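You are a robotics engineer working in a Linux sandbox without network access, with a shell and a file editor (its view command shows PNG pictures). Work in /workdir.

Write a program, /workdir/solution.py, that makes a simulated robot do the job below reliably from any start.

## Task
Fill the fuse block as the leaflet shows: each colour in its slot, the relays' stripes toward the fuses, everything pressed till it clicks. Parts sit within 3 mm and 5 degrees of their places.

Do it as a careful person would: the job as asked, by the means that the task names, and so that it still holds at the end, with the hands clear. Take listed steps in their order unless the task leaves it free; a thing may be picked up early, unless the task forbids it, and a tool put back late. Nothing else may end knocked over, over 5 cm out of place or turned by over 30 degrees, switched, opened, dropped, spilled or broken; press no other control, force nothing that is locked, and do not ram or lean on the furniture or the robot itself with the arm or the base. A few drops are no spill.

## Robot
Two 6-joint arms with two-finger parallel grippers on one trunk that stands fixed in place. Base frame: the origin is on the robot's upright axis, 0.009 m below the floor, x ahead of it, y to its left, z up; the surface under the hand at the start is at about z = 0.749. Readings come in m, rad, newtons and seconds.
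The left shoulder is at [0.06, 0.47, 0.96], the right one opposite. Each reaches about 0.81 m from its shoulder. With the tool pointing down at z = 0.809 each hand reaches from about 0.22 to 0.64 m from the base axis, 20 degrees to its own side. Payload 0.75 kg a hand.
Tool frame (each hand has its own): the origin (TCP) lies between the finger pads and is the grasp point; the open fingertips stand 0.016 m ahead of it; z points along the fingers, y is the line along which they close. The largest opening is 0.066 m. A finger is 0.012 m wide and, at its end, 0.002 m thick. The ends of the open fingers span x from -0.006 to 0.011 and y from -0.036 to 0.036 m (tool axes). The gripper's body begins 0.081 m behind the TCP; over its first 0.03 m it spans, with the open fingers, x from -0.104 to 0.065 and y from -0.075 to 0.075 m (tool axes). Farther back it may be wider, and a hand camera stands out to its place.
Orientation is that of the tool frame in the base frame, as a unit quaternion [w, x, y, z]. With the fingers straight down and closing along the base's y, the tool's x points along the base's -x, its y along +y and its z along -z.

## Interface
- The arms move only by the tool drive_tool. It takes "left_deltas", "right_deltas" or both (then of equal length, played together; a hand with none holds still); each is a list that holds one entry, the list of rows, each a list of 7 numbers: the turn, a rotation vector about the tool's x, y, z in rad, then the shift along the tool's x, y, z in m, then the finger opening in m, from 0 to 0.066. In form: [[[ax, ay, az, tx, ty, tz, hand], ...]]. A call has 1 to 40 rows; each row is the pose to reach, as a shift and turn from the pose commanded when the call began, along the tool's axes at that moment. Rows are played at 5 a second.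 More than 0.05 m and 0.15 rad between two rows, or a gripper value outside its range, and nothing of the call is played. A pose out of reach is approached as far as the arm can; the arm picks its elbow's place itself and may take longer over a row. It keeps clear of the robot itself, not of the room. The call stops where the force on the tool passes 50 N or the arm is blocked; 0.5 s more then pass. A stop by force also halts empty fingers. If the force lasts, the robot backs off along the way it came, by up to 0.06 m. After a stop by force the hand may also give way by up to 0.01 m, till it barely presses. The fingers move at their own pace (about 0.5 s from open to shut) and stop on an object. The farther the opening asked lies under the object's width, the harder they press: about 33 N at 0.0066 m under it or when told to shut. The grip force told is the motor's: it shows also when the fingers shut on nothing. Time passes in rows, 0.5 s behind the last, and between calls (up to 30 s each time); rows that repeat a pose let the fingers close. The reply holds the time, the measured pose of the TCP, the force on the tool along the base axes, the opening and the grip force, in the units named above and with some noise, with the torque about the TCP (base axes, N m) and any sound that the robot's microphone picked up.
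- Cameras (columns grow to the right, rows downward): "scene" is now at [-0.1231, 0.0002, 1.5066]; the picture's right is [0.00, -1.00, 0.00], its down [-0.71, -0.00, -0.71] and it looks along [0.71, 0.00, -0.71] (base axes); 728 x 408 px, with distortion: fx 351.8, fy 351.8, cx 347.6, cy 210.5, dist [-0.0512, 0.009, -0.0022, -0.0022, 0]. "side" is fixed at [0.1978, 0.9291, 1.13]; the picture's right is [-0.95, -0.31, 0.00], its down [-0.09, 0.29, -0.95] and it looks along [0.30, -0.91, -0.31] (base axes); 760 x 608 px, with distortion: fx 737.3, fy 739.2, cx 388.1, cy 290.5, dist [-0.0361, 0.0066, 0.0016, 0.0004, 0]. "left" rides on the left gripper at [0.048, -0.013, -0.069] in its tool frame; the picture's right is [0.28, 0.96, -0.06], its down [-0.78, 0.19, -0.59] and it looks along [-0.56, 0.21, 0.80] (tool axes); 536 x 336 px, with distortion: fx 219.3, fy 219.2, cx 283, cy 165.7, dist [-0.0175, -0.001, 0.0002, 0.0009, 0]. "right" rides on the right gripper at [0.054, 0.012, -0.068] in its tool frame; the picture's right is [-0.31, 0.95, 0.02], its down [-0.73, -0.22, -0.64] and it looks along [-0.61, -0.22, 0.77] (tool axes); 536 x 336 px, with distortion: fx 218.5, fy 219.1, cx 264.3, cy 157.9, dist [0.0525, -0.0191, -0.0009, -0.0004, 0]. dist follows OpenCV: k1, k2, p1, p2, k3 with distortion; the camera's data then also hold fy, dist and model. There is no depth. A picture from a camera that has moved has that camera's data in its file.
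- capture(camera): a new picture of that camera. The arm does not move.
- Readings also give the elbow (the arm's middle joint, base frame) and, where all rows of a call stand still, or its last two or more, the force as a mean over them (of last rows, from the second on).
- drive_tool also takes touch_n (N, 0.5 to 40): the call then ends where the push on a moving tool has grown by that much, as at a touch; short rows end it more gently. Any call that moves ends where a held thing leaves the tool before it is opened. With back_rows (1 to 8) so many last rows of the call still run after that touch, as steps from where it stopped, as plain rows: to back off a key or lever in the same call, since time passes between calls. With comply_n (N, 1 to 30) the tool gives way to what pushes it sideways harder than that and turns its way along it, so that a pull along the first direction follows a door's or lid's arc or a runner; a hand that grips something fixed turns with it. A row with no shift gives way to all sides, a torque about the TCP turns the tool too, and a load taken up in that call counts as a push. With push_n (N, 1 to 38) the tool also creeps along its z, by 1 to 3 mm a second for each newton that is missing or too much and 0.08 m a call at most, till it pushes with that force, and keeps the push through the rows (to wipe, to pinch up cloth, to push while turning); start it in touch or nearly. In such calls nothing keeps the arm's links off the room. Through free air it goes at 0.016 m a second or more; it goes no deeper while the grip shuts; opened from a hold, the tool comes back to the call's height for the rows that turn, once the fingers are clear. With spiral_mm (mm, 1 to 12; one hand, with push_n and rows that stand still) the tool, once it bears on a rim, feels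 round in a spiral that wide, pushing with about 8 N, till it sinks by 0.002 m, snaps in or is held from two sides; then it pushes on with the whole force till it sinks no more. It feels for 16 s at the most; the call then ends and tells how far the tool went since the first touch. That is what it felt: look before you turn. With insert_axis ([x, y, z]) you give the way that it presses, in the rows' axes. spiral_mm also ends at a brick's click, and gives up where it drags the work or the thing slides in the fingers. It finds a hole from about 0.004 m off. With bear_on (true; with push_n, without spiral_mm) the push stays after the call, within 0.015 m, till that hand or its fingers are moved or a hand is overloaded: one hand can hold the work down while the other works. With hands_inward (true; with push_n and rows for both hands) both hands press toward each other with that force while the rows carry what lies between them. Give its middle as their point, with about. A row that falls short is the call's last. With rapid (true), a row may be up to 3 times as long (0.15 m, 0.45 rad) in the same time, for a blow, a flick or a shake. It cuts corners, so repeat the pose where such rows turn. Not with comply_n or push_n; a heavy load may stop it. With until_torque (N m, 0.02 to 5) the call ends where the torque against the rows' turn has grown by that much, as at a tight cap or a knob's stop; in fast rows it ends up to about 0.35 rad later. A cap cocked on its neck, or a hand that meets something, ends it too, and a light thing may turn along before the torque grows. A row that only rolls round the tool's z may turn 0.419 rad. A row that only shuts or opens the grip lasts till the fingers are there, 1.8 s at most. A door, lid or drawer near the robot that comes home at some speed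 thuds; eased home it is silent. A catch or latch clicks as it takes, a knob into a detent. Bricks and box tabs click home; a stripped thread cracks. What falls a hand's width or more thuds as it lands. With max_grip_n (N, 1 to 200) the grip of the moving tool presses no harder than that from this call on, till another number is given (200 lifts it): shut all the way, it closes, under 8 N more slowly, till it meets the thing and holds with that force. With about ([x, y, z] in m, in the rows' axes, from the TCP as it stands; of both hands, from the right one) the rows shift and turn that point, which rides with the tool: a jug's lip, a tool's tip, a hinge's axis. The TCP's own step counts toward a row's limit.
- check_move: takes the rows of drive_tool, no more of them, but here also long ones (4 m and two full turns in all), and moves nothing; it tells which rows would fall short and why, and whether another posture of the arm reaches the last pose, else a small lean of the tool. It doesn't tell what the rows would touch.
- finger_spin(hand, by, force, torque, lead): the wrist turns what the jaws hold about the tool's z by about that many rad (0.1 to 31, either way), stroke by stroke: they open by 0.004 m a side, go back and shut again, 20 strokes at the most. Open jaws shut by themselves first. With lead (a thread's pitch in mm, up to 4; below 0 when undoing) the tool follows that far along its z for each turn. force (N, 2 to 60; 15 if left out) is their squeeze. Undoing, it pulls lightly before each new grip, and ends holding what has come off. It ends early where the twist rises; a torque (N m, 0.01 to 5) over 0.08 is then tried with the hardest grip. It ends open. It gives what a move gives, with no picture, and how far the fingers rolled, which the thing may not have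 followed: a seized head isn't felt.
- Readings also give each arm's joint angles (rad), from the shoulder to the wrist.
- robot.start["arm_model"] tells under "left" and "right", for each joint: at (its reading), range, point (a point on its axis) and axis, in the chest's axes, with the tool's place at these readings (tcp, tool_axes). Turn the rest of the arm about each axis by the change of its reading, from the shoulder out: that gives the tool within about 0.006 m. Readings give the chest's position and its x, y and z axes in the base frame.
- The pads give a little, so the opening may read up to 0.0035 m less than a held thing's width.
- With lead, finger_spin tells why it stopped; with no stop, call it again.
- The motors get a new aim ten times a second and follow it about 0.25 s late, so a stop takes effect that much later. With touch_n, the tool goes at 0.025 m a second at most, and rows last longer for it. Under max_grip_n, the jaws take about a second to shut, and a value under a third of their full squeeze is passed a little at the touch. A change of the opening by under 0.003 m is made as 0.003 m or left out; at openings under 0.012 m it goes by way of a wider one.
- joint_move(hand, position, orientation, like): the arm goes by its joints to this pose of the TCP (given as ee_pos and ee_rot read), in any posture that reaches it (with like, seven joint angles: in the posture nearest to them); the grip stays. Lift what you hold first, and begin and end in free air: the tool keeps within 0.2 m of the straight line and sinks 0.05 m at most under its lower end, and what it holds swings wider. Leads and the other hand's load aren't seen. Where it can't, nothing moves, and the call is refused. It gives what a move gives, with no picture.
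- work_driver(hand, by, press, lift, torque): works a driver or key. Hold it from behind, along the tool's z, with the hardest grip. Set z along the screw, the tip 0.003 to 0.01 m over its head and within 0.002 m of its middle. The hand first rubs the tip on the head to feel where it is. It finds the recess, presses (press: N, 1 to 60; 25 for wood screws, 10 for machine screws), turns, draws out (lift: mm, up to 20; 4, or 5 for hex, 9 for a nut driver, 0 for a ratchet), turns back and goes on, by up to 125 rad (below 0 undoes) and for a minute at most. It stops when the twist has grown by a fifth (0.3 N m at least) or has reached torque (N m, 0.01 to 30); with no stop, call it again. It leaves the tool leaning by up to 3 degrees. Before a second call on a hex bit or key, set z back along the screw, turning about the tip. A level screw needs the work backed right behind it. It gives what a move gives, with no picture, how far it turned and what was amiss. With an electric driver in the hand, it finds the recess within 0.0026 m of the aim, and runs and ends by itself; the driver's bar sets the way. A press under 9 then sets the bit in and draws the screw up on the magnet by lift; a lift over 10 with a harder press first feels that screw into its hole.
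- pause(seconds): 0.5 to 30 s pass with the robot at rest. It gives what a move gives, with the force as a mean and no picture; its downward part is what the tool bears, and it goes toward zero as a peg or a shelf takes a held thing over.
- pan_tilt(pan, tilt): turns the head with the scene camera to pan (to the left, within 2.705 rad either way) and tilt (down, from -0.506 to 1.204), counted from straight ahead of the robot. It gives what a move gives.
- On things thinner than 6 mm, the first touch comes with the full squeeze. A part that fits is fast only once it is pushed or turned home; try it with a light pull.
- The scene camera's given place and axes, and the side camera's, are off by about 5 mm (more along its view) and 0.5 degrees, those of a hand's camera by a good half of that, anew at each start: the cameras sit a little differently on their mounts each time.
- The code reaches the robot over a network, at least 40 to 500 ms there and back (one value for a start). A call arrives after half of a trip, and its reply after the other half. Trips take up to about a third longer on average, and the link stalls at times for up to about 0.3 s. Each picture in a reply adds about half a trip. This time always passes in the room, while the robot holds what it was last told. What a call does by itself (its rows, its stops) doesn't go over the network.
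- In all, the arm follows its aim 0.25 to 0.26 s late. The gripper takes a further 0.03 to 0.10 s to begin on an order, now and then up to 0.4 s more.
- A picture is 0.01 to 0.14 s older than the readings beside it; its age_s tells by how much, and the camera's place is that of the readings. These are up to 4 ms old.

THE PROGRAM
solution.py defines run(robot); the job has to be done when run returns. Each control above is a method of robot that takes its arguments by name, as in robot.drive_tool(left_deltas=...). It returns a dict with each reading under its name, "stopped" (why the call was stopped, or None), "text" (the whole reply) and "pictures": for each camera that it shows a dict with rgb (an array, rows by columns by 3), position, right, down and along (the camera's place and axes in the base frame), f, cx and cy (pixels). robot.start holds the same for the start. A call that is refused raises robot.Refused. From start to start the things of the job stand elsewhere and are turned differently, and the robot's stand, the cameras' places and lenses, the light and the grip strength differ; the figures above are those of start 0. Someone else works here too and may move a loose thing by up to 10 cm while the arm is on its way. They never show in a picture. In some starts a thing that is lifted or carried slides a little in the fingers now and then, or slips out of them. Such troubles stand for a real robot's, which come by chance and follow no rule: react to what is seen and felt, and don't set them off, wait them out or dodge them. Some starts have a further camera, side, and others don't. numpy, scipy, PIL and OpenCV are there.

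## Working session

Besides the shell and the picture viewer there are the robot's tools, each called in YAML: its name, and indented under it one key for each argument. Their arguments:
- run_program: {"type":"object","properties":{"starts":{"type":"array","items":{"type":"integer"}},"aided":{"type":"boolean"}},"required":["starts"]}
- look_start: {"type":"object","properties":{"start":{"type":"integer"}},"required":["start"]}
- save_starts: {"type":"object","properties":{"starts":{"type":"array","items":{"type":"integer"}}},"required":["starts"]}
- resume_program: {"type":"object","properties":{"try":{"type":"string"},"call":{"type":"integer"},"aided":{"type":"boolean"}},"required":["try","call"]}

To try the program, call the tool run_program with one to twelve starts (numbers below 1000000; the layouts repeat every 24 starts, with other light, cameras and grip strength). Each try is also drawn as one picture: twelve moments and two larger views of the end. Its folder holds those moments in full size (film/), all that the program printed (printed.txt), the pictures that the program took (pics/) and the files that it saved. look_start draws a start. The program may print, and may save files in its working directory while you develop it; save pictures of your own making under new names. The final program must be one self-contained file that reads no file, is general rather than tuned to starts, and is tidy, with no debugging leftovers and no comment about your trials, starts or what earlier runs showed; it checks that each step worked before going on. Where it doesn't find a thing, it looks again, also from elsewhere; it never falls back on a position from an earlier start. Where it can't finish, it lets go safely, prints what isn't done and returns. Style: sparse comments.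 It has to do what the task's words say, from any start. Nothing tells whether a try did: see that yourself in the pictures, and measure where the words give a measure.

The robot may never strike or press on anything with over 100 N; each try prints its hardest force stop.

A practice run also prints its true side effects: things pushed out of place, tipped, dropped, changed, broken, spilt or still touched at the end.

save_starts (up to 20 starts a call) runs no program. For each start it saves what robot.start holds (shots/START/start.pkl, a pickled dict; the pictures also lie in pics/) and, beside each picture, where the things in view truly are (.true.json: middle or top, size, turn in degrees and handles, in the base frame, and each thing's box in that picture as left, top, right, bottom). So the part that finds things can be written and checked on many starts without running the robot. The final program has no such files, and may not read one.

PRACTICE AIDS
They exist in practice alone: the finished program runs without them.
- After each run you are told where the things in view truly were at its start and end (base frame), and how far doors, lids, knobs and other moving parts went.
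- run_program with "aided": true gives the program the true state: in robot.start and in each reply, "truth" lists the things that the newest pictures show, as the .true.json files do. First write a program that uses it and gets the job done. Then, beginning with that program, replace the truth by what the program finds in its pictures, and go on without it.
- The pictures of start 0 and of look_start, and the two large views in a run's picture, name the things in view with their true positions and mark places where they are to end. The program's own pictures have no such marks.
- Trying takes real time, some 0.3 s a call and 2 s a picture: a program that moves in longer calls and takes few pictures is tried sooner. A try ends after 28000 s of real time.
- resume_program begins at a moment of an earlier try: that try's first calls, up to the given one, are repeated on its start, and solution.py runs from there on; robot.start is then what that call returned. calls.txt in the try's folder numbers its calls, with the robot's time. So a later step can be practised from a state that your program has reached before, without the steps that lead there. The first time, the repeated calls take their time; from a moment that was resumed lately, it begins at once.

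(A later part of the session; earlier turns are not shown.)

View /workdir/v/a.png

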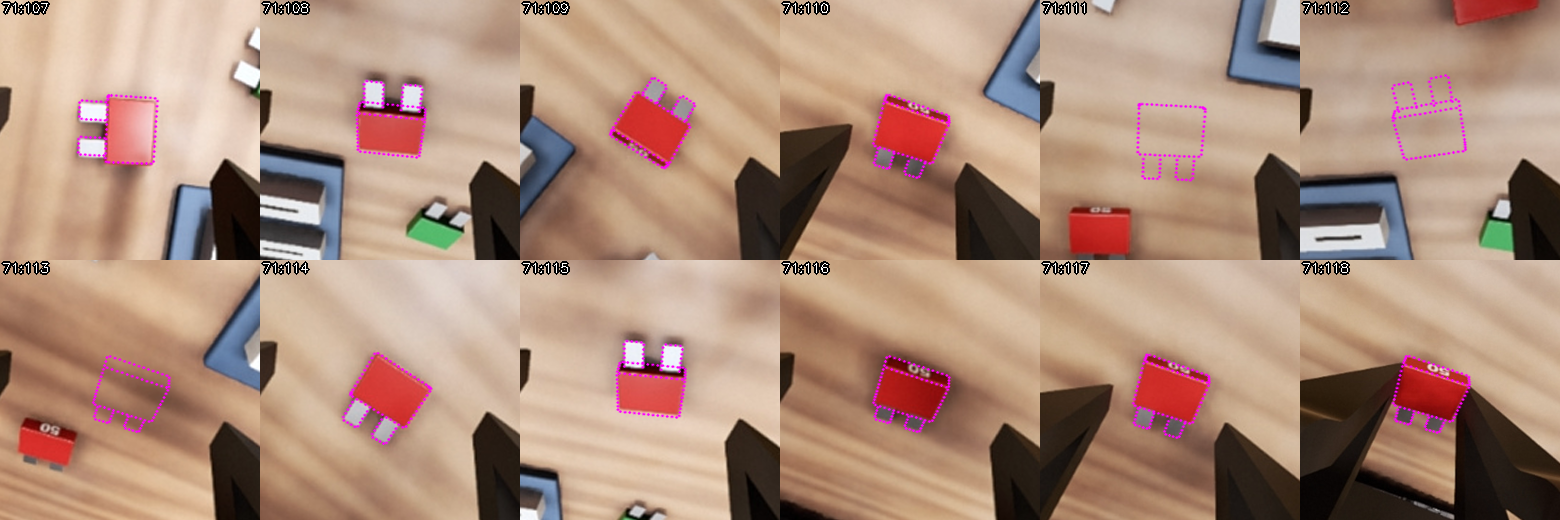

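```bash
cd /workdir && wc -l src/* && cat src/70_hold.py
```

```text
   214 src/10_geometry.py
   156 src/15_shapes.py
   290 src/20_arm.py
   124 src/30_block.py
   308 src/40_rig.py
    28 src/50_trays.py
   275 src/55_parts.py
    49 src/58_leaflet.py
   197 src/60_plan.py
   257 src/70_hold.py
   335 src/80_job.py
    77 src/dbg.py
  2310 total


# ---------------------------------------------------------------- handling a part

STEADY, SLIPPED = [0.0005, 0.0005, 0.0005, 0.003, 0.003, 0.003], [0.002, 0.0006, 0.002, 0.005, 0.02, 0.005]
WOBBLY = [0.0015, 0.0015, 0.002, 0.05, 0.05, 0.02]
PUSHES = 12, 20, 27, 33, 38, 43
ENGAGED = 0.0068  # a part that stands higher than this has not found its slots


class Hold:
    """A part in a hand; T is its pose in the tool frame."""

    def __init__(self, rig, part, take):
        self.rig, self.part, self.kind, self.take = rig, part, part.kind, take
        self.arm, self.T = take.arm, inv(take.grip)
        self.thinnest = 2 * self.kind.half.min() - 0.004 if take.askew else take.width - 0.005

    def pose(self):
        return self.arm.tool() @ self.T

    def find(self):
        """The part's pose as the hand sees it from just above."""
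        views, T = [self.rig.snap(self.arm)], self.part.T
        shifts = grid(range(-9, 10), range(-9, 10), [0]) * MM
        rough = shifted(T, shifts[np.argmax(rate(self.kind.body, views, T[None], shifts) - 10 * norm(shifts))])
        near, far = (refine(self.kind.shape, views, start, [0.0015] * 3 + [0.003] * 3, self.rig.fixtures(), reaches, 0.0003)
                     for start, reaches in ((T, (3, 2, 2)), (rough, (5, 3, 2))))
        T, share = far if far[1] > near[1] + 0.14 else near
        note("  hover", round(share, 2), mm(T[:3, 3] - self.part.T[:3, 3]), film(views[0], self.kind, T))
        if share < 0.3:
            raise Trouble("the part is not where it was seen")
        return T

    def pick(self):
        rig, arm, part, take = self.rig, self.arm, self.part, self.take
        rig.use(arm)
        arm.grip = take.opening
        rig.go(arm, arm.posture(shifted(part.T @ take.approach, UP * 0.034)))
        grasp = self.find() @ take.approach
        arm.settle(shifted(grasp, UP * 0.018), 0.0012, 3)
        arm.settle(grasp, 0.0015, 2, 0.006, 0.001)
        arm.jaws(0.0, max_grip_n=6 if take.askew else 200 if take.firm or self.kind is not FUSE else 11)
        note("  shut", mm(arm.width - take.width), mm(gap(arm.tool(), grasp)))
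        square = not take.askew and norm(gap(take.grip, take.approach)[3:]) < 0.1
        if not self.thinnest < arm.width < take.width + (0.003 if square else 0.011):
            arm.jaws(take.opening)
            arm.withdraw()
            raise Trouble("the grip missed")
        self.T = pose(p=(apply(inv(arm.tool()) @ grasp, PAD_MIDDLE) - PAD_MIDDLE) * [1, 0, 1]) @ self.T
        rig.parts.remove(part)
        arm.hold = self
        arm.rise(0.045)
        self.feel()
        if not take.askew:
            self.examine(check_stripe=True)

    def leave(self, T):
        """Notes the part as loose again, at about this pose."""
        self.part.T, self.part.checked, self.part.failed, self.arm.hold = T, False, [], None
        self.rig.parts.append(self.part)

    def feel(self):
        """Checks that the part is still in the fingers."""
        rig, arm = self.rig, self.arm
        if arm.width < self.thinnest or "left the" in arm.reply["text"]:
            arm.jaws(0.0)
            if arm.width < 0.004:
                falls = shifted(self.pose(), -np.outer(np.arange(0, 0.5, 0.002), UP))
                room = rig.clearance((falls[:, None, :3, 3], np.array([self.kind.half[2]])), rig.fixtures())
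                self.leave(falls[np.argmax(room < 0.003)])
                raise Trouble("the part slipped out")
            if arm.width < self.thinnest:
                self.thinnest = 0.004
                raise Trouble("the part has turned in the fingers")

    def carry(self, T):
        """Takes the part to a pose in free air."""
        self.rig.use(self.arm)
        try:
            self.rig.go(self.arm, self.arm.posture(T @ inv(self.T)))
        finally:
            self.feel()

    def examine(self, check_stripe=False):
        """Measures how the part sits in the fingers; returns the view."""
        kind, view = self.kind, self.rig.snap(self.arm)
        views = [view.placed(self.arm.eye())]
        T, share = refine(kind.shape, views, self.T, STEADY, reaches=(5, 4, 3, 2), play=0.0002)
        if share < 0.6:
            slides = pose(p=PAD_MIDDLE) @ pose(rot_y(np.arange(-40, 41, 2.5) * DEG)) @ pose(p=-PAD_MIDDLE) @ self.T
            shifts = grid(np.arange(-8, 9), [0], np.arange(-8, 9)) * MM
            scores = rate(kind.shape, views, slides, shifts) - 8 * norm(shifts) - abs(np.linspace(-0.2, 0.2, len(slides)))[:, None]
            i, j = divmod(scores.argmax(), len(shifts))
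            slid, better = refine(kind.shape, views, shifted(slides[i], shifts[j]), SLIPPED, play=0.0002)
            note("    wide", round(share, 2), round(better, 2), mm(gap(self.T, slid)))
            if better > share + 0.15:
                T, share = slid, better
        if check_stripe and kind is RELAY and share > 0.5:
            turned = T @ pose(rot_z(np.arange(4) * np.pi / 2))
            stripes = [Part(kind, U, share, views, ()).stripe for U in turned]
            stripes[0] < max(stripes) and note("    stripes", np.round(stripes, 2))
            T = turned[np.argmax(stripes)] if max(stripes) > 0.3 and stripes[0] < -0.3 else T
        note("  held", round(share, 2), mm(T[:3, 3] - self.T[:3, 3]), (turn_of(T[:3, :3] @ self.T[:3, :3].T) / DEG).round(1), film(views[0], kind, T))
        self.T = T
        return view

    def release(self):
        """Opens the fingers as far as the things around allow, and lifts them off."""
        rig, arm, plays = self.rig, self.arm, np.arange(4, 13) * MM
        spans = np.minimum(OPEN, max(arm.width + 0.001, self.take.width) + plays)
        room = [rig.clearance(arm.body(arm.q, span), rig.obstacles(self.part), 0) for span in spans]
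        arm.jaws(spans[np.argmax(np.minimum(room, plays / 2) + plays / 10)])
        note("  release", mm(arm.grip - spans[0] + 0.004), mm(room))
        arm.hold = None
        arm.withdraw()

    def set_down(self, place):
        arm = self.arm
        self.carry(shifted(place, UP * 0.03))
        arm.settle(shifted(place, UP * 0.006) @ inv(self.T), 0.002, 2)
        arm.line(shifted(place, -UP * 0.001) @ inv(self.T), 0.003)
        self.feel()
        note("  down", mm(self.pose()[:3, 3] - place[:3, 3]))
        self.leave(place)
        self.release()

    def height(self):
        """How far the part's body stands above the block."""
        return apply(self.pose(), -UP * self.kind.half[2])[2] - self.rig.state[2]

    def over(self, home, height):
        """The tool's pose that has the blades' tips over their slots."""
        goal, tips = shifted(self.rig.block() @ home, UP * height), self.kind.tips
        T = goal @ inv(self.T)
        for _ in range(3):
            T = self.arm.lean_to_reach(T[None])[0][0]
            T = shifted(T, apply(goal, tips) - apply(T @ self.T, tips))
        return T

    def sight(self):
        """Measures the part and the block in one picture; False if the block is not where it should be."""
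        view = self.examine()
        self.rig.unsettle_block(0.001)
        before = self.rig.state[:4].copy()
        count = self.rig.see_block(view, [apply(self.pose(), self.kind.shape.corners)])
        note("  block", count, round(self.rig.surprise, 1), mm(self.rig.state[:4] - before))
        return count > 0

    def tell(self, home):
        note("  height", mm(self.height() - self.kind.travel), mm(apply(inv(self.rig.block() @ home) @ self.pose(), UP * self.kind.shape.corners[:, 2].min())[:2]), self.arm.clicked)

    def feed(self, home):
        """Lowers the blades into the mouths of their slots, feeling about if need be; False if they stay on top."""
        arm, travel = self.arm, self.kind.travel
        arm.settle(self.over(home, travel + 0.0035), 0.0007, 3)
        arm.settle(self.over(home, travel), 0.0008, 3, 0.002)
        arm.line(self.over(home, travel - 0.006), 0.002)
        self.tell(home)
        for radius, enough in ((0.0015, 0.003), (0.003, 0.002), (0.0045, 0.0012)):
            if arm.clicked or self.height() < travel - enough:
                return True
            a = np.linspace(0, 4 * np.pi, 20)
            circle = np.c_[np.cos(a), np.sin(a), 0 * a] * radius * np.minimum(1, 1.5 * np.sin(a / 4))[:, None]
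            goal = self.over(home, travel - 0.006)
            lag = apply(goal @ self.T, self.kind.tips) - apply(self.pose(), self.kind.tips)
            arm.follow(arm.posture(shifted(goal, circle + np.clip(0.6 * lag, -0.0015, 0.0015) * [1, 1, 0])), 1)
            self.tell(home)
        return self.height() < travel - 0.001

    def press(self):
        """Pushes the part home, turning it to and fro while its blades bind."""
        arm = self.arm
        first, step, count, free = (1, 7 * DEG, 3, 0.0035) if self.kind is CAN else (3, 2.5 * DEG, 1, 0.005)
        arm.bear_down(PUSHES[:first])
        tool, axis = arm.tool(), pose(p=self.pose()[:3, 3])
        for angle in grid(range(1, count + 1), (step, -step)).prod(1):
            if arm.clicked or self.height() < free:
                break
            arm.line(axis @ pose(rot_z(angle)) @ inv(axis) @ tool, 0.008, push=PUSHES[first - 1] * 0.7)
            note("  TWIST", round(angle / DEG), mm(self.height()))
        arm.bear_down(PUSHES[first:5 if self.height() < ENGAGED else 3])
        arm.relax()

    def insert(self, home):
        """Puts the part into its socket, so far that it stands by itself, and lets go; True if it clicked."""
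        rig, arm, travel = self.rig, self.arm, self.kind.travel
        for aside in (0, 0, 0.0012, -0.0012):
            self.carry(shifted(rig.block() @ home, UP * (travel + 0.036)))
            if not self.sight():
                rig.relocate_block(arm)
                self.carry(shifted(rig.block() @ home, UP * (travel + 0.036)))
            arm.line(self.over(home, travel + 0.009))
            self.feel()
            self.sight()
            arm.clicked = False
            if self.feed(shifted(home, [0, aside, 0])):
                self.press()
                if not arm.clicked:
                    self.feel()
                    self.examine()
                    self.tell(home)
                if arm.clicked or -0.0045 < self.height() < ENGAGED and self.pose()[2, 2] > np.cos(12 * DEG):
                    self.release()
                    return arm.clicked
            note("  FAILED")
            arm.rise(0.03)
            rig.unsettle_block(0.003)
        raise Trouble("the part would not go in")


def tamp(rig, seat, tries):
    """Presses on the part in a seat with the shut fingertips, in another posture each try; True if it clicks."""
    tips = np.outer(np.interp(TOOL_TURNS[:, 2, 0], (-0.05, 0.05), FINGER[0, 2:0:-1]), [1, 0, 0]) + UP * FINGER[0, 0]
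    poses = pose(TOOL_TURNS, apply(rig.block(), SEATS[seat] + UP * 2 * SOCKETS[seat].half[2])) @ pose(p=-tips)
    touches, costs = inv(rig.block()) @ poses, np.zeros((2, len(poses)))
    for cost, arm in zip(costs, rig.arms):
        q = arm.solve(poses)
        cost += effort(rig, arm, shifted(poses, UP * 0.004), np.zeros(len(poses)), rig.obstacles(), 0, SEAT_GAP)[0]
        cost += 6 * poses[:, 2, 2] + 0.3 * abs(q - arm.q).max(1) + 6 * ramp(arm.strength(q), 50, 15)
    for _ in range(tries):
        i, j = divmod(costs.argmin(), len(poses))
        if np.isfinite(costs[i, j]) and press_top(rig, rig.arms[i], seat, touches[j]):
            return True
        costs[i] += 0.5 + 3 * ramp(norm(TOOL_TURNS - TOOL_TURNS[j]).max(1), 1, 0)
    return False


def press_top(rig, arm, seat, touch):
    kind = SOCKETS[seat]
    rig.use(arm)
    arm.grip = OPEN / 2
    rig.go(arm, arm.posture(shifted(rig.block() @ touch, UP * (kind.travel + 0.02))))
    rig.unsettle_block(0.002)
    view = rig.snap(arm)
    rig.see_block(view)
    places = shifted(rig.block() @ homes_of(seat)[0], np.outer((0.001, 0.004, 0.008), UP))
    share = max(refine(kind.body, [view], T, WOBBLY, play=0.0003)[1] for T in places)
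    note("  TAMP", round(share, 2), film(view, kind, places[0]))
    if share < 0.48:
        raise Trouble(f"the {kind.name} does not stand in its seat")
    arm.grip, arm.clicked = 0.0, False
    for height in (kind.travel + 0.002, ENGAGED + 0.001):
        arm.settle(shifted(rig.block() @ touch, UP * height), 0.001, 3)
    arm.line(rig.block() @ touch, 0.003)
    # The harder the push, the deeper the part has to stand, lest the tips slide off it.
    heights = (kind.travel - 0.002, ENGAGED + 0.001, ENGAGED) + ((0.005,) if kind is FUSE else (ENGAGED, ENGAGED))
    for force, height in zip(PUSHES[1:], heights):
        miss = apply(inv(rig.block()) @ arm.tool(), PAD_MIDDLE) - apply(touch, PAD_MIDDLE)
        note("    tips", mm(miss))
        if arm.reply["stopped"] or (abs(miss) > [*0.6 * kind.half[:2], height]).any():
            break
        arm.bear_down([force])
    note("  TAMPED", arm.clicked, mm(arm.tool()[:3, 3] - (rig.block() @ touch)[:3, 3]))
    arm.relax()
    arm.rise(0.03)
    return arm.clicked
```

```bash
cd /workdir && cat src/20_arm.py
```

```text
# ---------------------------------------------------------------- the arms

UPPER_ARM, FOREARM, HAND = np.hypot(0.3, 0.05955), 0.3, 0.1997
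ELBOW_BEND = np.arctan2(0.05955, 0.3)
TOOL_AXES = np.array([[0, 0, 1.], [0, 1, 0], [-1, 0, 0]])
JOINTS = [0, 1, 3, 4, 5, 6]
TICK = 2 * np.pi / 4096
OPEN, REACH = 0.066, 0.815
# Spread of an arm's unknown errors: joint zeros, camera mount, base, elbow axis, wrist axis.
ARM_SPREAD = np.r_[[0.014] * 3, [0.04] * 3, [0.003] * 3, [0.005] * 3,
                   [0.0025] * 3, [0.003] * 2, [0.002] * 4]
STIFFNESS = np.array([150, 215, 236, 65, 70, 30])
PAD_MIDDLE = np.array([0, 0, 0.011])
SAG = np.array([0, 2.0, 2.0, 8, 7, 0]) * 1e-3
STICK = np.array([5, 4.9, 5.5, 4.5, 3.8, 5.5]) * 1e-3
STICK_PER_LOAD = np.array([0, 0.9, 0.9, 0, 0, 0]) * 1e-3
# A finger's sections: z, least and most x, inner and outer y.
FINGER = np.array([(16, -5, 6, 0, 1), (-23, -17, 19, 3, 21), (-45, -26, 27, 4, 28), (-81, -24, 24, 5, 28)]) * MM


def finger_points(depths, across=2):
    sections = np.array([np.interp(depths, FINGER[::-1, 0], column) for column in FINGER[::-1].T]).T
    return np.concatenate([grid(np.linspace(a, b, across), (c, d), [z]) for z, a, b, c, d in sections])


FINGER_BALLS = np.r_[np.insert(finger_points(np.arange(16, -9, -4) * MM, 3), 3, 0, 1),
                     np.insert(finger_points(np.array([-15, -23, -33, -45, -60]) * MM, 4), 3, 0.002, 1)]
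HAND_BALLS = np.r_[grid((-17, 8), np.linspace(-66, 66, 9), [-91], [15]), grid([-101], (-18, 0, 18), [-97], [5]),
                   grid([-109], (-18, 18), [-117], [5]), grid((-85, -50, -12), [0], [-118], [25]),
                   [(30, 0, -88, 12), (0, 0, -160, 40)]] * MM + [0, 0, 0, 0.004]


class Trouble(Exception):
    """A step did not work."""


class Arm:
    """Kinematics and motion; makes up for the joints' sag and friction."""

    def __init__(self, robot, name):
        self.robot, self.name = robot, name
        self.side = -1 if name == "left" else 1
        model = robot.start["arm_model"][name]
        self.shoulder = np.array(model["point"][1]) + robot.start["chest position"]
        self.low, self.high = np.array(model["range"])[JOINTS].T
        self.error = np.zeros(len(ARM_SPREAD))
        self.way, self.trim = np.zeros(6), np.zeros(6)
        self.grip, self.parked, self.hold = OPEN, False, None
        self.clicked, self.popped_at = False, None
        self.read(robot.start)
        self.aim, self.in_step = self.q, False
        self.mount = inv(self.nominal(self.q)) @ View(robot.start["pictures"][name]).given

    def chain(self, q, error=np.zeros(len(ARM_SPREAD))):
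        """The joints' points and axes, and the tool's pose."""
        s, o, q = self.side, self.shoulder + error[12:15], np.moveaxis(q + error[:6], -1, 0)
        base = rot([*error[15:17], 0]) @ rot_z(s * q[0])
        elbow = o + (base @ rot_y(q[1] + ELBOW_BEND))[..., 2] * UPPER_ARM * (1 + error[19])
        fore = base @ rot_y(q[1] + q[2] - np.pi / 2) @ rot_z(error[17])
        wrist = elbow + fore[..., 0] * FOREARM * (1 + error[20])
        rolled = fore @ rot_x(s * q[3]) @ rot_z(error[18])
        hand = rolled @ rot_y(q[4]) @ rot_x(s * q[5])
        axes = s * UP, base[..., 1], base[..., 1], s * fore[..., 0], rolled[..., 1], s * hand[..., 0]
        return (o, o, elbow, wrist, wrist, wrist), axes, pose(hand @ TOOL_AXES, wrist + hand[..., 0] * HAND)

    def nominal(self, q):
        return self.chain(q)[2]

    def tool(self, q=None, error=None):
        return self.chain(self.q if q is None else q, self.error if error is None else error)[2]

    def eye(self, error=None):
        """The camera's pose in the tool frame."""
        return self.mount @ nudge((self.error if error is None else error)[6:12])

    def rates(self, q, point=None):
        """Speed of a point on the tool, and the tool's spin, for each joint."""
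        points, axes, tool = map(np.array, self.chain(q))
        return np.r_[np.cross(axes, (tool[:3, 3] if point is None else point) - points).T, axes.T]

    def load(self, q):
        """Gravity's torque on the joints."""
        p, axes, tool = map(np.array, self.chain(q))
        torque = np.zeros(6)
        for mass, centre, n in ((1.156, p[1] + 0.68 * (p[2] - p[1]), 2), (1.42, p[2] + 0.6 * (p[3] - p[2]), 3),
                                (0.8, p[3] + 0.095 * tool[:3, 2] - 0.019 * tool[:3, 0], 6)):
            lever = centre - p[:n]
            torque[:n] += 9.81 * mass * (lever[:, 0] * axes[:n, 1] - lever[:, 1] * axes[:n, 0])
        return torque

    def joints(self, T):
        """The joint readings that go with a reading of the tool's pose."""
        w = T[..., :3, 3] - T[..., :3, 2] * HAND - self.shoulder
        a, b = UPPER_ARM, FOREARM
        d = np.clip(norm(w), 0.05, a + b - 1e-6)
        q1 = np.arctan2(norm(w[..., :2]), w[..., 2]) - np.arccos((a * a + d * d - b * b) / (2 * a * d)) - ELBOW_BEND
        q2 = np.pi - np.arccos((a * a + b * b - d * d) / (2 * a * b)) + ELBOW_BEND
        M = rot_y(np.pi / 2 - q1 - q2) @ rot_z(-heading(w)) @ T[..., :3, :3] @ TOOL_AXES.T
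        return np.stack([self.side * heading(w), q1, q2, self.side * np.arctan2(M[..., 1, 0], -M[..., 2, 0]),
                         np.arccos(np.clip(M[..., 0, 0], -1, 1)), self.side * np.arctan2(M[..., 0, 1], M[..., 0, 2])], -1)

    def slack(self, q):
        """How far a posture is from the joints' ends, a straight elbow and a straight wrist (rad)."""
        ends = np.minimum(q - self.low, self.high - q).min(-1)
        return np.minimum(ends, np.minimum((q[..., 2] - ELBOW_BEND - 0.1) / 4, (q[..., 4] - 0.1) / 2))

    def solve(self, T, rounds=2):
        """The joint readings at which the tool truly is at T; they have no slack if it can't get there."""
        aim = shifted(T, -self.error[12:15])
        for _ in range(rounds):
            aim = aim @ inv(self.tool(self.joints(aim) - self.error[:6])) @ T
        return self.joints(aim) - self.error[:6]

    def lean_to_reach(self, T):
        """Poses turned about the pads just so far that the wrist comes within reach, and by how much."""
        point = apply(T, PAD_MIDDLE)
        back, home = T[:, :3, 3] - T[:, :3, 2] * HAND - point, self.shoulder + self.error[12:15] - point
        axis, angle = unit(np.cross(back, home)), np.zeros(len(T))
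        for _ in range(5):
            wrist = back * np.cos(angle)[:, None] + np.cross(axis, back) * np.sin(angle)[:, None]
            bend = np.clip(np.arccos(unit(wrist - home)[:, 2]) - ELBOW_BEND - self.high[1] - self.error[1] + 0.025, 0.14, 1)
            reach = UPPER_ARM * np.cos(bend) + np.sqrt(FOREARM ** 2 - (UPPER_ARM * np.sin(bend)) ** 2)
            allowed = (norm(back) ** 2 + norm(home) ** 2 - reach ** 2) / (2 * norm(back) * norm(home))
            angle = np.maximum(0, np.arccos((unit(back) * unit(home)).sum(1)) - np.arccos(np.clip(allowed, -1, 1)))
        R = Rotation.from_rotvec(axis * angle[:, None]).as_matrix() @ T[:, :3, :3]
        return pose(R, point - R @ PAD_MIDDLE), angle

    def strength(self, q):
        """How hard it can push down before the shoulder's command meets the joint's end (N)."""
        return np.maximum(self.high[1] - q[..., 1], 0) * STIFFNESS[1] / norm((self.nominal(q)[..., :3, 3] - self.shoulder)[..., :2])

    def body(self, q, opening, held=()):
        """Balls that make up the hand, what it holds and the forearm: centres and radii."""
        points, _, tool = self.chain(q, self.error)
        lens = [[*apply(self.eye(), [0, 0, -0.008]), 0.02]]
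        balls = np.r_[FINGER_BALLS, FINGER_BALLS * [1, -1, 1, 1], HAND_BALLS, lens, np.pad(np.reshape(held, (-1, 3)), ((0, 0), (0, 1)))]
        sides = np.pad(np.repeat([0.5, -0.5], len(FINGER_BALLS)), (0, len(balls) - 2 * len(FINGER_BALLS)))
        hand = apply(tool, balls[:, :3]) + np.multiply.outer(opening, sides)[..., None] * tool[..., None, :3, 1]
        fore = points[3][..., None, :] + (points[2] - points[3])[..., None, :] * np.linspace(0, 0.75, 6)[:, None]
        return np.concatenate([hand, fore], -2), np.r_[balls[:, 3], [0.04] * 6]

    def read(self, reply):
        n = self.name
        q = np.array(reply[n + "_joint angles"])[JOINTS]
        J = self.rates(q)[:3]
        miss = reply[n + "_ee_pos"] - self.nominal(q)[:3, 3]
        self.q = q + J.T @ np.linalg.solve(J @ J.T + 0.05 * np.eye(3), miss)
        self.width = reply[n + "_gripper_width"]
        self.listen(reply)

    def listen(self, reply):
        """Notes a latch that takes, and where the hand is when one lets go."""
        self.clicked |= bool(re.search(r"heard:.*(snap|click)", reply["text"]))
        if re.search(r"heard:.*pop", reply["text"]):
            self.popped_at = self.body(self.q, self.width)

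    def command(self, q, way=0):
        """What to ask of the motors so that joints moving this way come to rest at q."""
        load = self.load(q)
        return q + self.trim - SAG * load + way * (STICK + STICK_PER_LOAD * abs(load))

    def restart(self, q):
        """A joint move, after which the commanded posture is known exactly."""
        q = np.clip(self.command(q), self.low + 0.002, self.high - 0.002)
        T = self.nominal(q)
        x, y, z, w = Rotation.from_matrix(T[:3, :3]).as_quat().tolist()
        try:
            self.read(self.robot.joint_move(hand=self.name, position=T[:3, 3].tolist(), orientation=[w, x, y, z],
                                            like=np.insert(q, 2, 0).tolist()))
        except self.robot.Refused:
            return
        self.aim, self.way, self.in_step = q, np.zeros(6), True

    def send(self, aims, **options):
        """Plays commanded postures; returns the reply."""
        aims = np.clip(aims, self.low + 0.002, self.high - 0.002)
        for i in range(0, len(aims), 40):
            start = self.nominal(self.aim)
            poses = [self.nominal(q) for q in aims[i:i + 40]]
            steps = np.array([gap(a, b) for a, b in zip([start] + poses, poses)])
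            if norm(steps[:, :3]).max() > 0.048 or norm(steps[:, 3:]).max() > 0.14:
                options["rapid"] = True
            rows = [np.roll(gap(start, T), 3).tolist() + [float(self.grip)] for T in poses]
            self.reply = self.robot.drive_tool(**{self.name + "_deltas": [rows]}, **options)
            self.read(self.reply)
            self.aim = aims[i:i + 40][-1]
            self.in_step &= "out of reach" not in self.reply["text"]
            if self.reply["stopped"] or "now the measured" in self.reply["text"]:
                for arm in (self, self.partner):
                    arm.aim, arm.in_step = arm.q, False
                break
        return self.reply

    def follow(self, path, push=0.0, **options):
        """Plays postures to be reached, with a downward push on top (N)."""
        aims, q = [], self.q
        for target in path:
            moved = abs(target - q) > 0.55 * TICK
            self.way = np.where(moved, np.sign(target - q), self.way * 0.6)
            q = np.where(moved, target, q)
            aims.append(self.command(target, self.way) - min(push, self.strength(target)) * self.rates(target)[2] / STIFFNESS)
        return self.send(aims, **options)

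    def posture(self, T):
        """The joint readings for a pose, leaning it into reach."""
        q = self.solve(self.lean_to_reach(T.reshape(-1, 4, 4))[0].reshape(T.shape))
        if self.slack(q).min() < 0:
            raise Trouble("out of reach")
        return q

    def line(self, T, step=0.012, **options):
        """Moves the tool straight to T."""
        start = self.tool()
        x = gap(start, T)
        n = int(np.ceil(max(norm(x[:3]), norm(x[3:]) * 0.15) / step * 1.5)) + 1
        path = self.posture(np.array([start @ nudge(x * np.sin(np.pi / 2 * (i + 1) / n)) for i in range(n)]))
        if abs(path[-1] - self.q).max() > 2:
            raise Trouble("the wrist would have to flip")
        return self.follow(path, **options)

    def settle(self, T, tolerance, tries, step=0.012, leeway=0.002):
        """Moves to T and takes out what the joints fall short by; the height may stay off by the leeway."""
        T = self.tool(self.posture(T))
        for _ in range(tries):
            self.line(T, step)
            miss = T[:3, 3] - self.tool()[:3, 3]
            note("    settle", mm(miss))
            miss[2] *= abs(miss[2]) > leeway
            if norm(miss) < tolerance:
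                break
            T = shifted(self.tool(), miss * [1, 1, 0.7])
            self.trim = self.trim + 0.3 * np.linalg.pinv(self.rates(self.q)[:3], 0.05) @ np.clip(miss, -0.003, 0.003)

    def bear_down(self, forces):
        """Pushes harder and harder, until something clicks or the arm can do no more."""
        for force in forces:
            if self.clicked or self.follow([self.q] * 2, force)["stopped"]:
                break
            note("  press", force, mm(self.hold.height() if self.hold else self.tool()[2, 3]), self.reply[self.name + "_contact_force"], round(self.strength(self.q)), self.clicked)
            if force > self.strength(self.q) + 5:
                break

    def rise(self, by):
        self.line(shifted(self.tool(), UP * by))

    def withdraw(self):
        """Lifts the open fingers off a part in stages; one that catches on it is eased aside."""
        goal = self.tool()[2, 3] + 0.036
        for _ in range(7):
            T = shifted(self.tool(), UP * 0.023)
            force = self.line(T)[self.name + "_contact_force"]
            note("    withdraw", mm(self.tool()[:3, 3] - T[:3, 3]), force, mm(self.width - self.grip))
            if self.tool()[2, 3] > goal:
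                return
            if self.tool()[2, 3] < T[2, 3] - 0.01:
                note("  CAUGHT")
                self.line(self.tool() @ pose(p=[0, 0.003 * np.sign(force @ T[:3, 1]), 0]))

    def relax(self):
        """Takes the push off."""
        self.way = np.zeros(6)
        self.follow([self.q])

    def swing(self, postures, pace=1.0):
        """Moves by the joints through these postures."""
        knots, self.trim = np.array([self.q] + list(postures)), np.zeros(6)
        cost = [max(abs(b - a).max() / 0.3, norm(self.rates(a)[3:] @ (b - a)) / 0.3, norm(self.rates(b)[3:] @ (b - a)) / 0.3,
                    norm(self.rates(a)[:3] @ (b - a)) / 0.07, norm(self.rates(b)[:3] @ (b - a)) / 0.07, 1e-6) / pace
                for a, b in zip(knots, knots[1:])]
        at = np.r_[0, np.cumsum(cost)]
        n = int(np.ceil(at[-1] + 2))
        speed = np.minimum(1, np.minimum(np.arange(1, n + 1) / 2, (np.arange(n, 0, -1) - 0.7) / 2.5))
        times = np.cumsum(speed) / speed.sum() * at[-1]
        reply = self.follow(np.array([np.interp(times, at, k) for k in knots.T]).T)
        if reply["stopped"]:
            raise Trouble(reply["stopped"])
        if not self.in_step or abs(self.q - knots[-1]).max() > 0.15:
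            self.restart(knots[-1])

    def jaws(self, opening, **options):
        self.grip = opening
        return self.send([self.aim], **options)


def tool_turn(direction, tilt, camera_on_top=True):
    """Fingers leaning from straight down toward a direction."""
    flip = np.diag([1., -1, -1]) if camera_on_top else np.diag([-1., 1, -1])
    return rot_z(direction) @ rot_y(-tilt) @ flip
```

```bash
cd /workdir && cat src/60_plan.py
```

```text
# ---------------------------------------------------------------- choosing grips and stopovers

PAD = np.array([(x, 0, z) for x, z in grid(np.arange(-9, 10), np.arange(3.5, 16)) if abs(x - 0.5) < 10.6 - 0.32 * z]) * MM
SLANTS = np.array([0, 10, 20, 28, 34, 38, 41, 44, 47, 50, 54, 60, 70, 80, 90, 100, 110, 120, 128, 135, 142, 160, 180])
PLAIN_SLANTS = 0, 20, 38, 44, 50, 70, 90, 110, 135
STOPOVER, AWKWARD, HOPELESS = 4, 12, 30
PICK_GAPS, SEAT_GAP = (0.006, 0.013), (0.004,)
SEAT_LEAN, MOST_TILT = 11 * DEG, 63 * DEG
# The tool's poses in a part's frame; the plain ones are a few that stand for all.
Grips = collections.namedtuple("Grips", "poses width cost firm plain")
Take = collections.namedtuple("Take", "cost arm approach opening grip width firm askew")


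def pinch(frame, face, width, across, along, firm=True, slants=SLANTS):
    """Grips that close along a frame's y on two faces."""
    slants, offsets = np.r_[slants, -slants[1:]], grid(across, [0], along) * MM
    turns = np.concatenate([tool_turn(0, slants * DEG, on_top) for on_top in (True, False)])[:, None]
    poses = pose(turns, offsets - turns @ PAD_MIDDLE).reshape(-1, 4, 4)
    pad = apply(poses, PAD)[..., ::2]
    touch = ramp((face - abs(pad)).min(-1), -0.5 * MM, 0.5 * MM)
    middle = (pad * touch[..., None]).sum(1) / (touch.sum(1, keepdims=True) + 1e-6)
    cost = 2.5 * (1 - touch.sum(1) / touch.sum(1).max()) + 120 * abs(middle[:, 0]) + 50 * abs(middle[:, 1] + 0.002 * firm)
    plain = np.outer(np.tile(np.isin(abs(slants), PLAIN_SLANTS), 2), np.arange(len(offsets)) == norm(offsets).argmin())
    return Grips(frame @ poses, np.full(len(cost), width), cost + 3 * (not firm), np.full(len(cost), firm), plain.ravel())


@functools.cache
def grips_of(kind):
    """Every way to hold a kind of part: by its sides, or less firmly between its top and the blades' tips."""
    x, y, z = kind.half
    endways, length = pose(rot_x(np.pi / 2), -UP * kind.travel / 2), 2 * z + kind.travel
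    if kind is FUSE:
        sets = [pinch(pose(rot_z(np.pi / 2)), (y, z), 2 * x, np.arange(-4, 4.1, 1), (-4, -1, 2, 5)),
                pinch(pose(), (x, z), 2 * y, [0], (-1, 2, 5))]
        sets += [pinch(endways @ pose(rot_y(flip), [side, 0, 0]), (0.004, 0.002), length, (-2, 0, 2), np.arange(1, 5),
                       False, SLANTS[:10]) for side in (-0.007, 0.007) for flip in (0, np.pi)]
    elif kind is RELAY:
        sets = [pinch(pose(rot_z(a)), (x, z), 2 * y, (-8, -4, 0, 4, 8), (-1, 3, 7)) for a in (0, np.pi / 2)]
    else:
        sets = [pinch(pose(rot_z(a)), (0.003, z), 2 * y, (-3, 0, 3), (0.1 * z / MM, 0.5 * z / MM))
                for a in np.arange(0, 180, 15) * DEG]
    if kind in (RELAY, CAN):
        sets += [pinch(endways @ pose(rot_y(a)), (0.009, 0.009), length, (-3, 0, 3), (-4,), False, SLANTS[:11])
                 for a in np.arange(4) * np.pi / 2]
    return Grips(*map(np.concatenate, zip(*sets)))


def grips_askew(part):
    """Grips from all round, however they meet the faces; they only serve to shift a part as it lies."""
    sets = []
    for yaw in np.arange(0, 180, 7.5) * DEG:
        frame = inv(part.T) @ pose(rot_z(yaw), part.T[:3, 3])
        x, y, z = apply(inv(frame), part.kind.shape.points).T
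        y = y[abs(x) < 0.008]
        sets.append(pinch(frame @ pose(p=[0, (y.max() + y.min()) / 2, 0]), (0.008, z.max()), np.ptp(y), (-9, -3, 0, 3, 9),
                          z.max() / MM * np.array([0, 0.3, 0.6]), False, np.arange(0, 58, 4)))
    grips = Grips(*map(np.concatenate, zip(*sets)))
    return grips._replace(cost=grips.cost + 2)


def effort(rig, arm, T, width, boxes, lean, gaps, pushing=False):
    """What it costs to have the tool at these poses, leaning by up to `lean` if it must: costs, poses, openings."""
    cost, opening = np.full(len(T), np.inf), width + gaps[0]
    T, angle = arm.lean_to_reach(T)
    i = np.flatnonzero((angle <= lean) & (T[:, 2, 2] < -np.cos(MOST_TILT)))
    q = arm.solve(T[i])
    slack = np.minimum(arm.slack(q), arm.slack(arm.solve(shifted(T[i], UP * 0.03))))
    i, q, slack = i[slack > 0.01], q[slack > 0.01], slack[slack > 0.01]
    room = rig.clearance(arm.body(q, width[i]), boxes, 0, 0.008) if pushing and len(i) else 1
    for play in gaps * (len(i) > 0):
        span = np.minimum(width[i] * (1 + np.sin(angle[i])) + play, OPEN)
        room = np.minimum(room, rig.clearance(arm.body(q, span), boxes, rig.table - SUPPORT_GIVE, 0.008))
        price = np.interp(room, [-0.003, 0, 0.003, 0.008], [15, 2.5, 0.2, 0], np.inf) + 150 * (gaps[-1] - play)
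        price += 15 * angle[i] + ramp(slack, 0.15, 0.01) + 4.5 * pushing * ramp(arm.strength(q), 38, 12)
        opening[i], cost[i] = np.where(price < cost[i], span, opening[i]), np.minimum(price, cost[i])
    return cost, T, opening


def resting(kind):
    """The turns in which a part can be set down, and the risk of each."""
    sides = {FUSE: (0, 180), RELAY: (0, 90, 180, 270), CAN: range(0, 360, 30), CAP: ()}[kind]
    faces = [(rot_x(np.pi / 2) @ rot_z(roll * DEG), 0) for roll in sides] + [(np.eye(3), 6 * (kind is RELAY))] * (kind in (RELAY, CAP))
    yaws = np.arange(0, 360, 30 if kind.round else 20) * DEG
    return np.concatenate([rot_z(yaws) @ R for R, _ in faces]), np.repeat([risk for _, risk in faces], len(yaws))


def homes_of(seat):
    return pose(p=SEATS[seat] + UP * SOCKETS[seat].half[2]) @ SOCKETS[seat].same


class Route:
    """The ways into a seat once the earlier ones are filled, straight or by way of a free spot on the table."""

    def __init__(self, rig, seat, earlier=(), haste=0):
        self.rig, self.kind, self.seat, self.grips = rig, SOCKETS[seat], seat, grips_of(SOCKETS[seat])
        self.homes, self.haste, self.takes = homes_of(seat), haste, {}
        self.neighbours = [SOCKETS[other].body.boxes(rig.block() @ homes_of(other)[0])[0] for other in earlier]
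        self.finish = {arm: self.seating(arm, self.grips).min(0) + self.grips.cost for arm in rig.arms}

    def efforts(self, arm, places, grips, wanted, lean=0.0, gaps=(0.012,), but=None):
        """The cost of each wanted pair of a place of the part and a grip."""
        down = places[:, 2, :3] @ grips.poses[:, :3, 2].T < -np.cos(MOST_TILT)
        i, j = np.nonzero(wanted & down)
        cost, boxes = np.full(down.shape, np.inf), self.rig.obstacles(but) + self.neighbours
        for k in np.array_split(np.arange(len(i)), len(i) // 700 + 1):
            T = places[i[k]] @ grips.poses[j[k]]
            cost[i[k], j[k]] = effort(self.rig, arm, T, grips.width[j[k]], boxes, lean, gaps, gaps is SEAT_GAP)[0]
        return cost

    def seating(self, arm, grips):
        cost = self.efforts(arm, self.rig.block() @ self.homes, grips, grips.firm & (grips.cost < 2.5), SEAT_LEAN, SEAT_GAP)
        return cost + 1.5 * (1 - unit(apply(grips.poses, arm.eye()[:3, 3]))[:, 2])

    def stopovers(self):
        """Poses on the table and what the rest of the way costs from each."""
        rig, grips = self.rig, self.grips
        spots = grid(np.arange(0.27, 0.46, 0.01), np.arange(-0.2, 0.21, 0.01), [rig.table + 0.01])
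        room = rig.clearance((spots[:, None], np.zeros(1)), rig.obstacles(), 0, 0.065)
        spot = spots[np.argmax(6 * room - np.max([norm(spots - arm.shoulder) for arm in rig.arms], 0))]
        turns, risk = resting(self.kind)
        places = pose(turns, spot)
        places[:, 2, 3] = rig.table - (turns[:, 2] @ self.kind.shape.corners.T).min(1)
        onward = HOPELESS + np.random.rand(len(places))
        for arm, finish in self.finish.items():
            cost = self.efforts(arm, places, grips, self.promising(places, grips, finish)) + finish
            onward = np.minimum(onward, cost.min(1))
        moves = np.hstack([(self.efforts(arm, places, grips, grips.plain) + grips.cost / 2)[:, grips.plain] for arm in rig.arms])
        for _ in range(3):
            onward = np.minimum(onward, (moves + (moves.T + onward + risk + STOPOVER).min(1)).min(1))
        return places, onward + risk + STOPOVER

    def promising(self, places, grips, cost):
        """For each place, some of the cheaper grips that keep the fingertips off the table."""
        tips = apply(grips.poses, finger_points(FINGER[:1, 0]))
        fit = (np.einsum("pi,gti->pgt", places[:, 2, :3], tips).min(2) + places[:, 2, 3:] > self.rig.table) & np.isfinite(cost)
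        fit &= places[:, 2, :3] @ grips.poses[:, :3, 2].T < -0.6
        return fit & (np.where(fit, cost, np.inf).argsort(1).argsort(1) < 15000 // len(places))

    def stopovers_for(self, part, askew):
        places, onward = self.stopovers
        alike = places[:, 2, :3] @ part.T[2, :3]
        return places, onward + self.haste + 100 * askew * (alike.max() - alike)

    def best_take(self, part, askew):
        grips = grips_askew(part) if askew else self.grips
        lean, options = (20 if self.kind is RELAY and not askew else 7) * DEG, []
        takes = {arm: self.efforts(arm, part.T[None], grips, True, lean, PICK_GAPS, part)[0] for arm in self.rig.arms}
        blind = askew or self.kind is CAN and part.T[2, 2] > 0.8  # a standing can hides its blades
        for arm, take in takes.items():
            take += sum(2 * ramp(norm((grips.poses - failed)[:, :3, :3]).max(1), 0.3, 0) for failed in part.failed)
            options.append((take + (np.inf if blind else self.finish[arm]), arm))
        if min(cost.min() for cost, _ in options) > min((take + grips.cost).min() for take in takes.values()) + STOPOVER:
            places, onward = self.stopovers_for(part, askew)
            best = np.argsort(onward)[:60]
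            for arm, take in takes.items():
                put = self.efforts(arm, places[best], grips, self.promising(places[best], grips, take + grips.cost))
                options.append(((put + onward[best, None]).min(0) + take + grips.cost, arm))
        cost, arm = min(options, key=lambda option: option[0].min())
        i = cost.argmin()
        _, T, opening = effort(self.rig, arm, part.T @ grips.poses[[i]], grips.width[[i]], self.rig.obstacles(part), lean, PICK_GAPS)
        return Take(cost[i], arm, inv(part.T) @ T[0], opening[0], grips.poses[i], grips.width[i], grips.firm[i] and not blind, askew)

    def start(self, part):
        """The best way to take a part."""
        if part not in self.takes:
            takes = [self.best_take(part, False)]
            if takes[0].cost > AWKWARD:
                takes.append(self.best_take(part, True))
            self.takes[part] = min(takes, key=lambda take: take.cost)
        return self.takes[part]

    def hindrance(self, part):
        """The loose part that is most in the way of taking this one, or None."""
        rig, others = self.rig, [other for other in self.rig.parts if other is not part]
        cost, parts, rig.parts = self.start(part).cost, rig.parts, [part]
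        take = min((self.best_take(part, askew) for askew in (False, True)), key=lambda take: take.cost)
        rig.parts = parts
        if take.cost + 2 * STOPOVER < cost:
            balls = take.arm.body(take.arm.solve(part.T @ take.approach), take.opening)
            return min(others, key=lambda other: rig.clearance(balls, other.kind.shape.boxes(other.T), 0))
        return None

    def destination(self, hold, seat_allowed):
        """Where a held part goes next: its home in the block's frame, or else a pose on the table."""
        grip = Grips(*(np.array([value]) for value in (inv(hold.T), hold.take.width, 0, hold.take.firm and seat_allowed, True)))
        seating = self.seating(hold.arm, grip)[:, 0]
        if norm(gap(hold.take.grip, grip.poses[0]) / np.repeat([0.003, 0.07], 3)) < 1:
            seating = np.minimum(seating, self.seating(hold.arm, grip._replace(poses=hold.take.grip[None]))[:, 0] + 1)
        if seating.min() > STOPOVER:
            places, onward = self.stopovers_for(hold.part, hold.take.askew)
            put = self.efforts(hold.arm, shifted(places, UP * 0.002), grip, True, 3 * DEG)[:, 0] + onward
            if put.min() < seating.min():
                return None, places[put.argmin()]
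        return self.homes[seating.argmin()] if np.isfinite(seating.min()) else None, None
```

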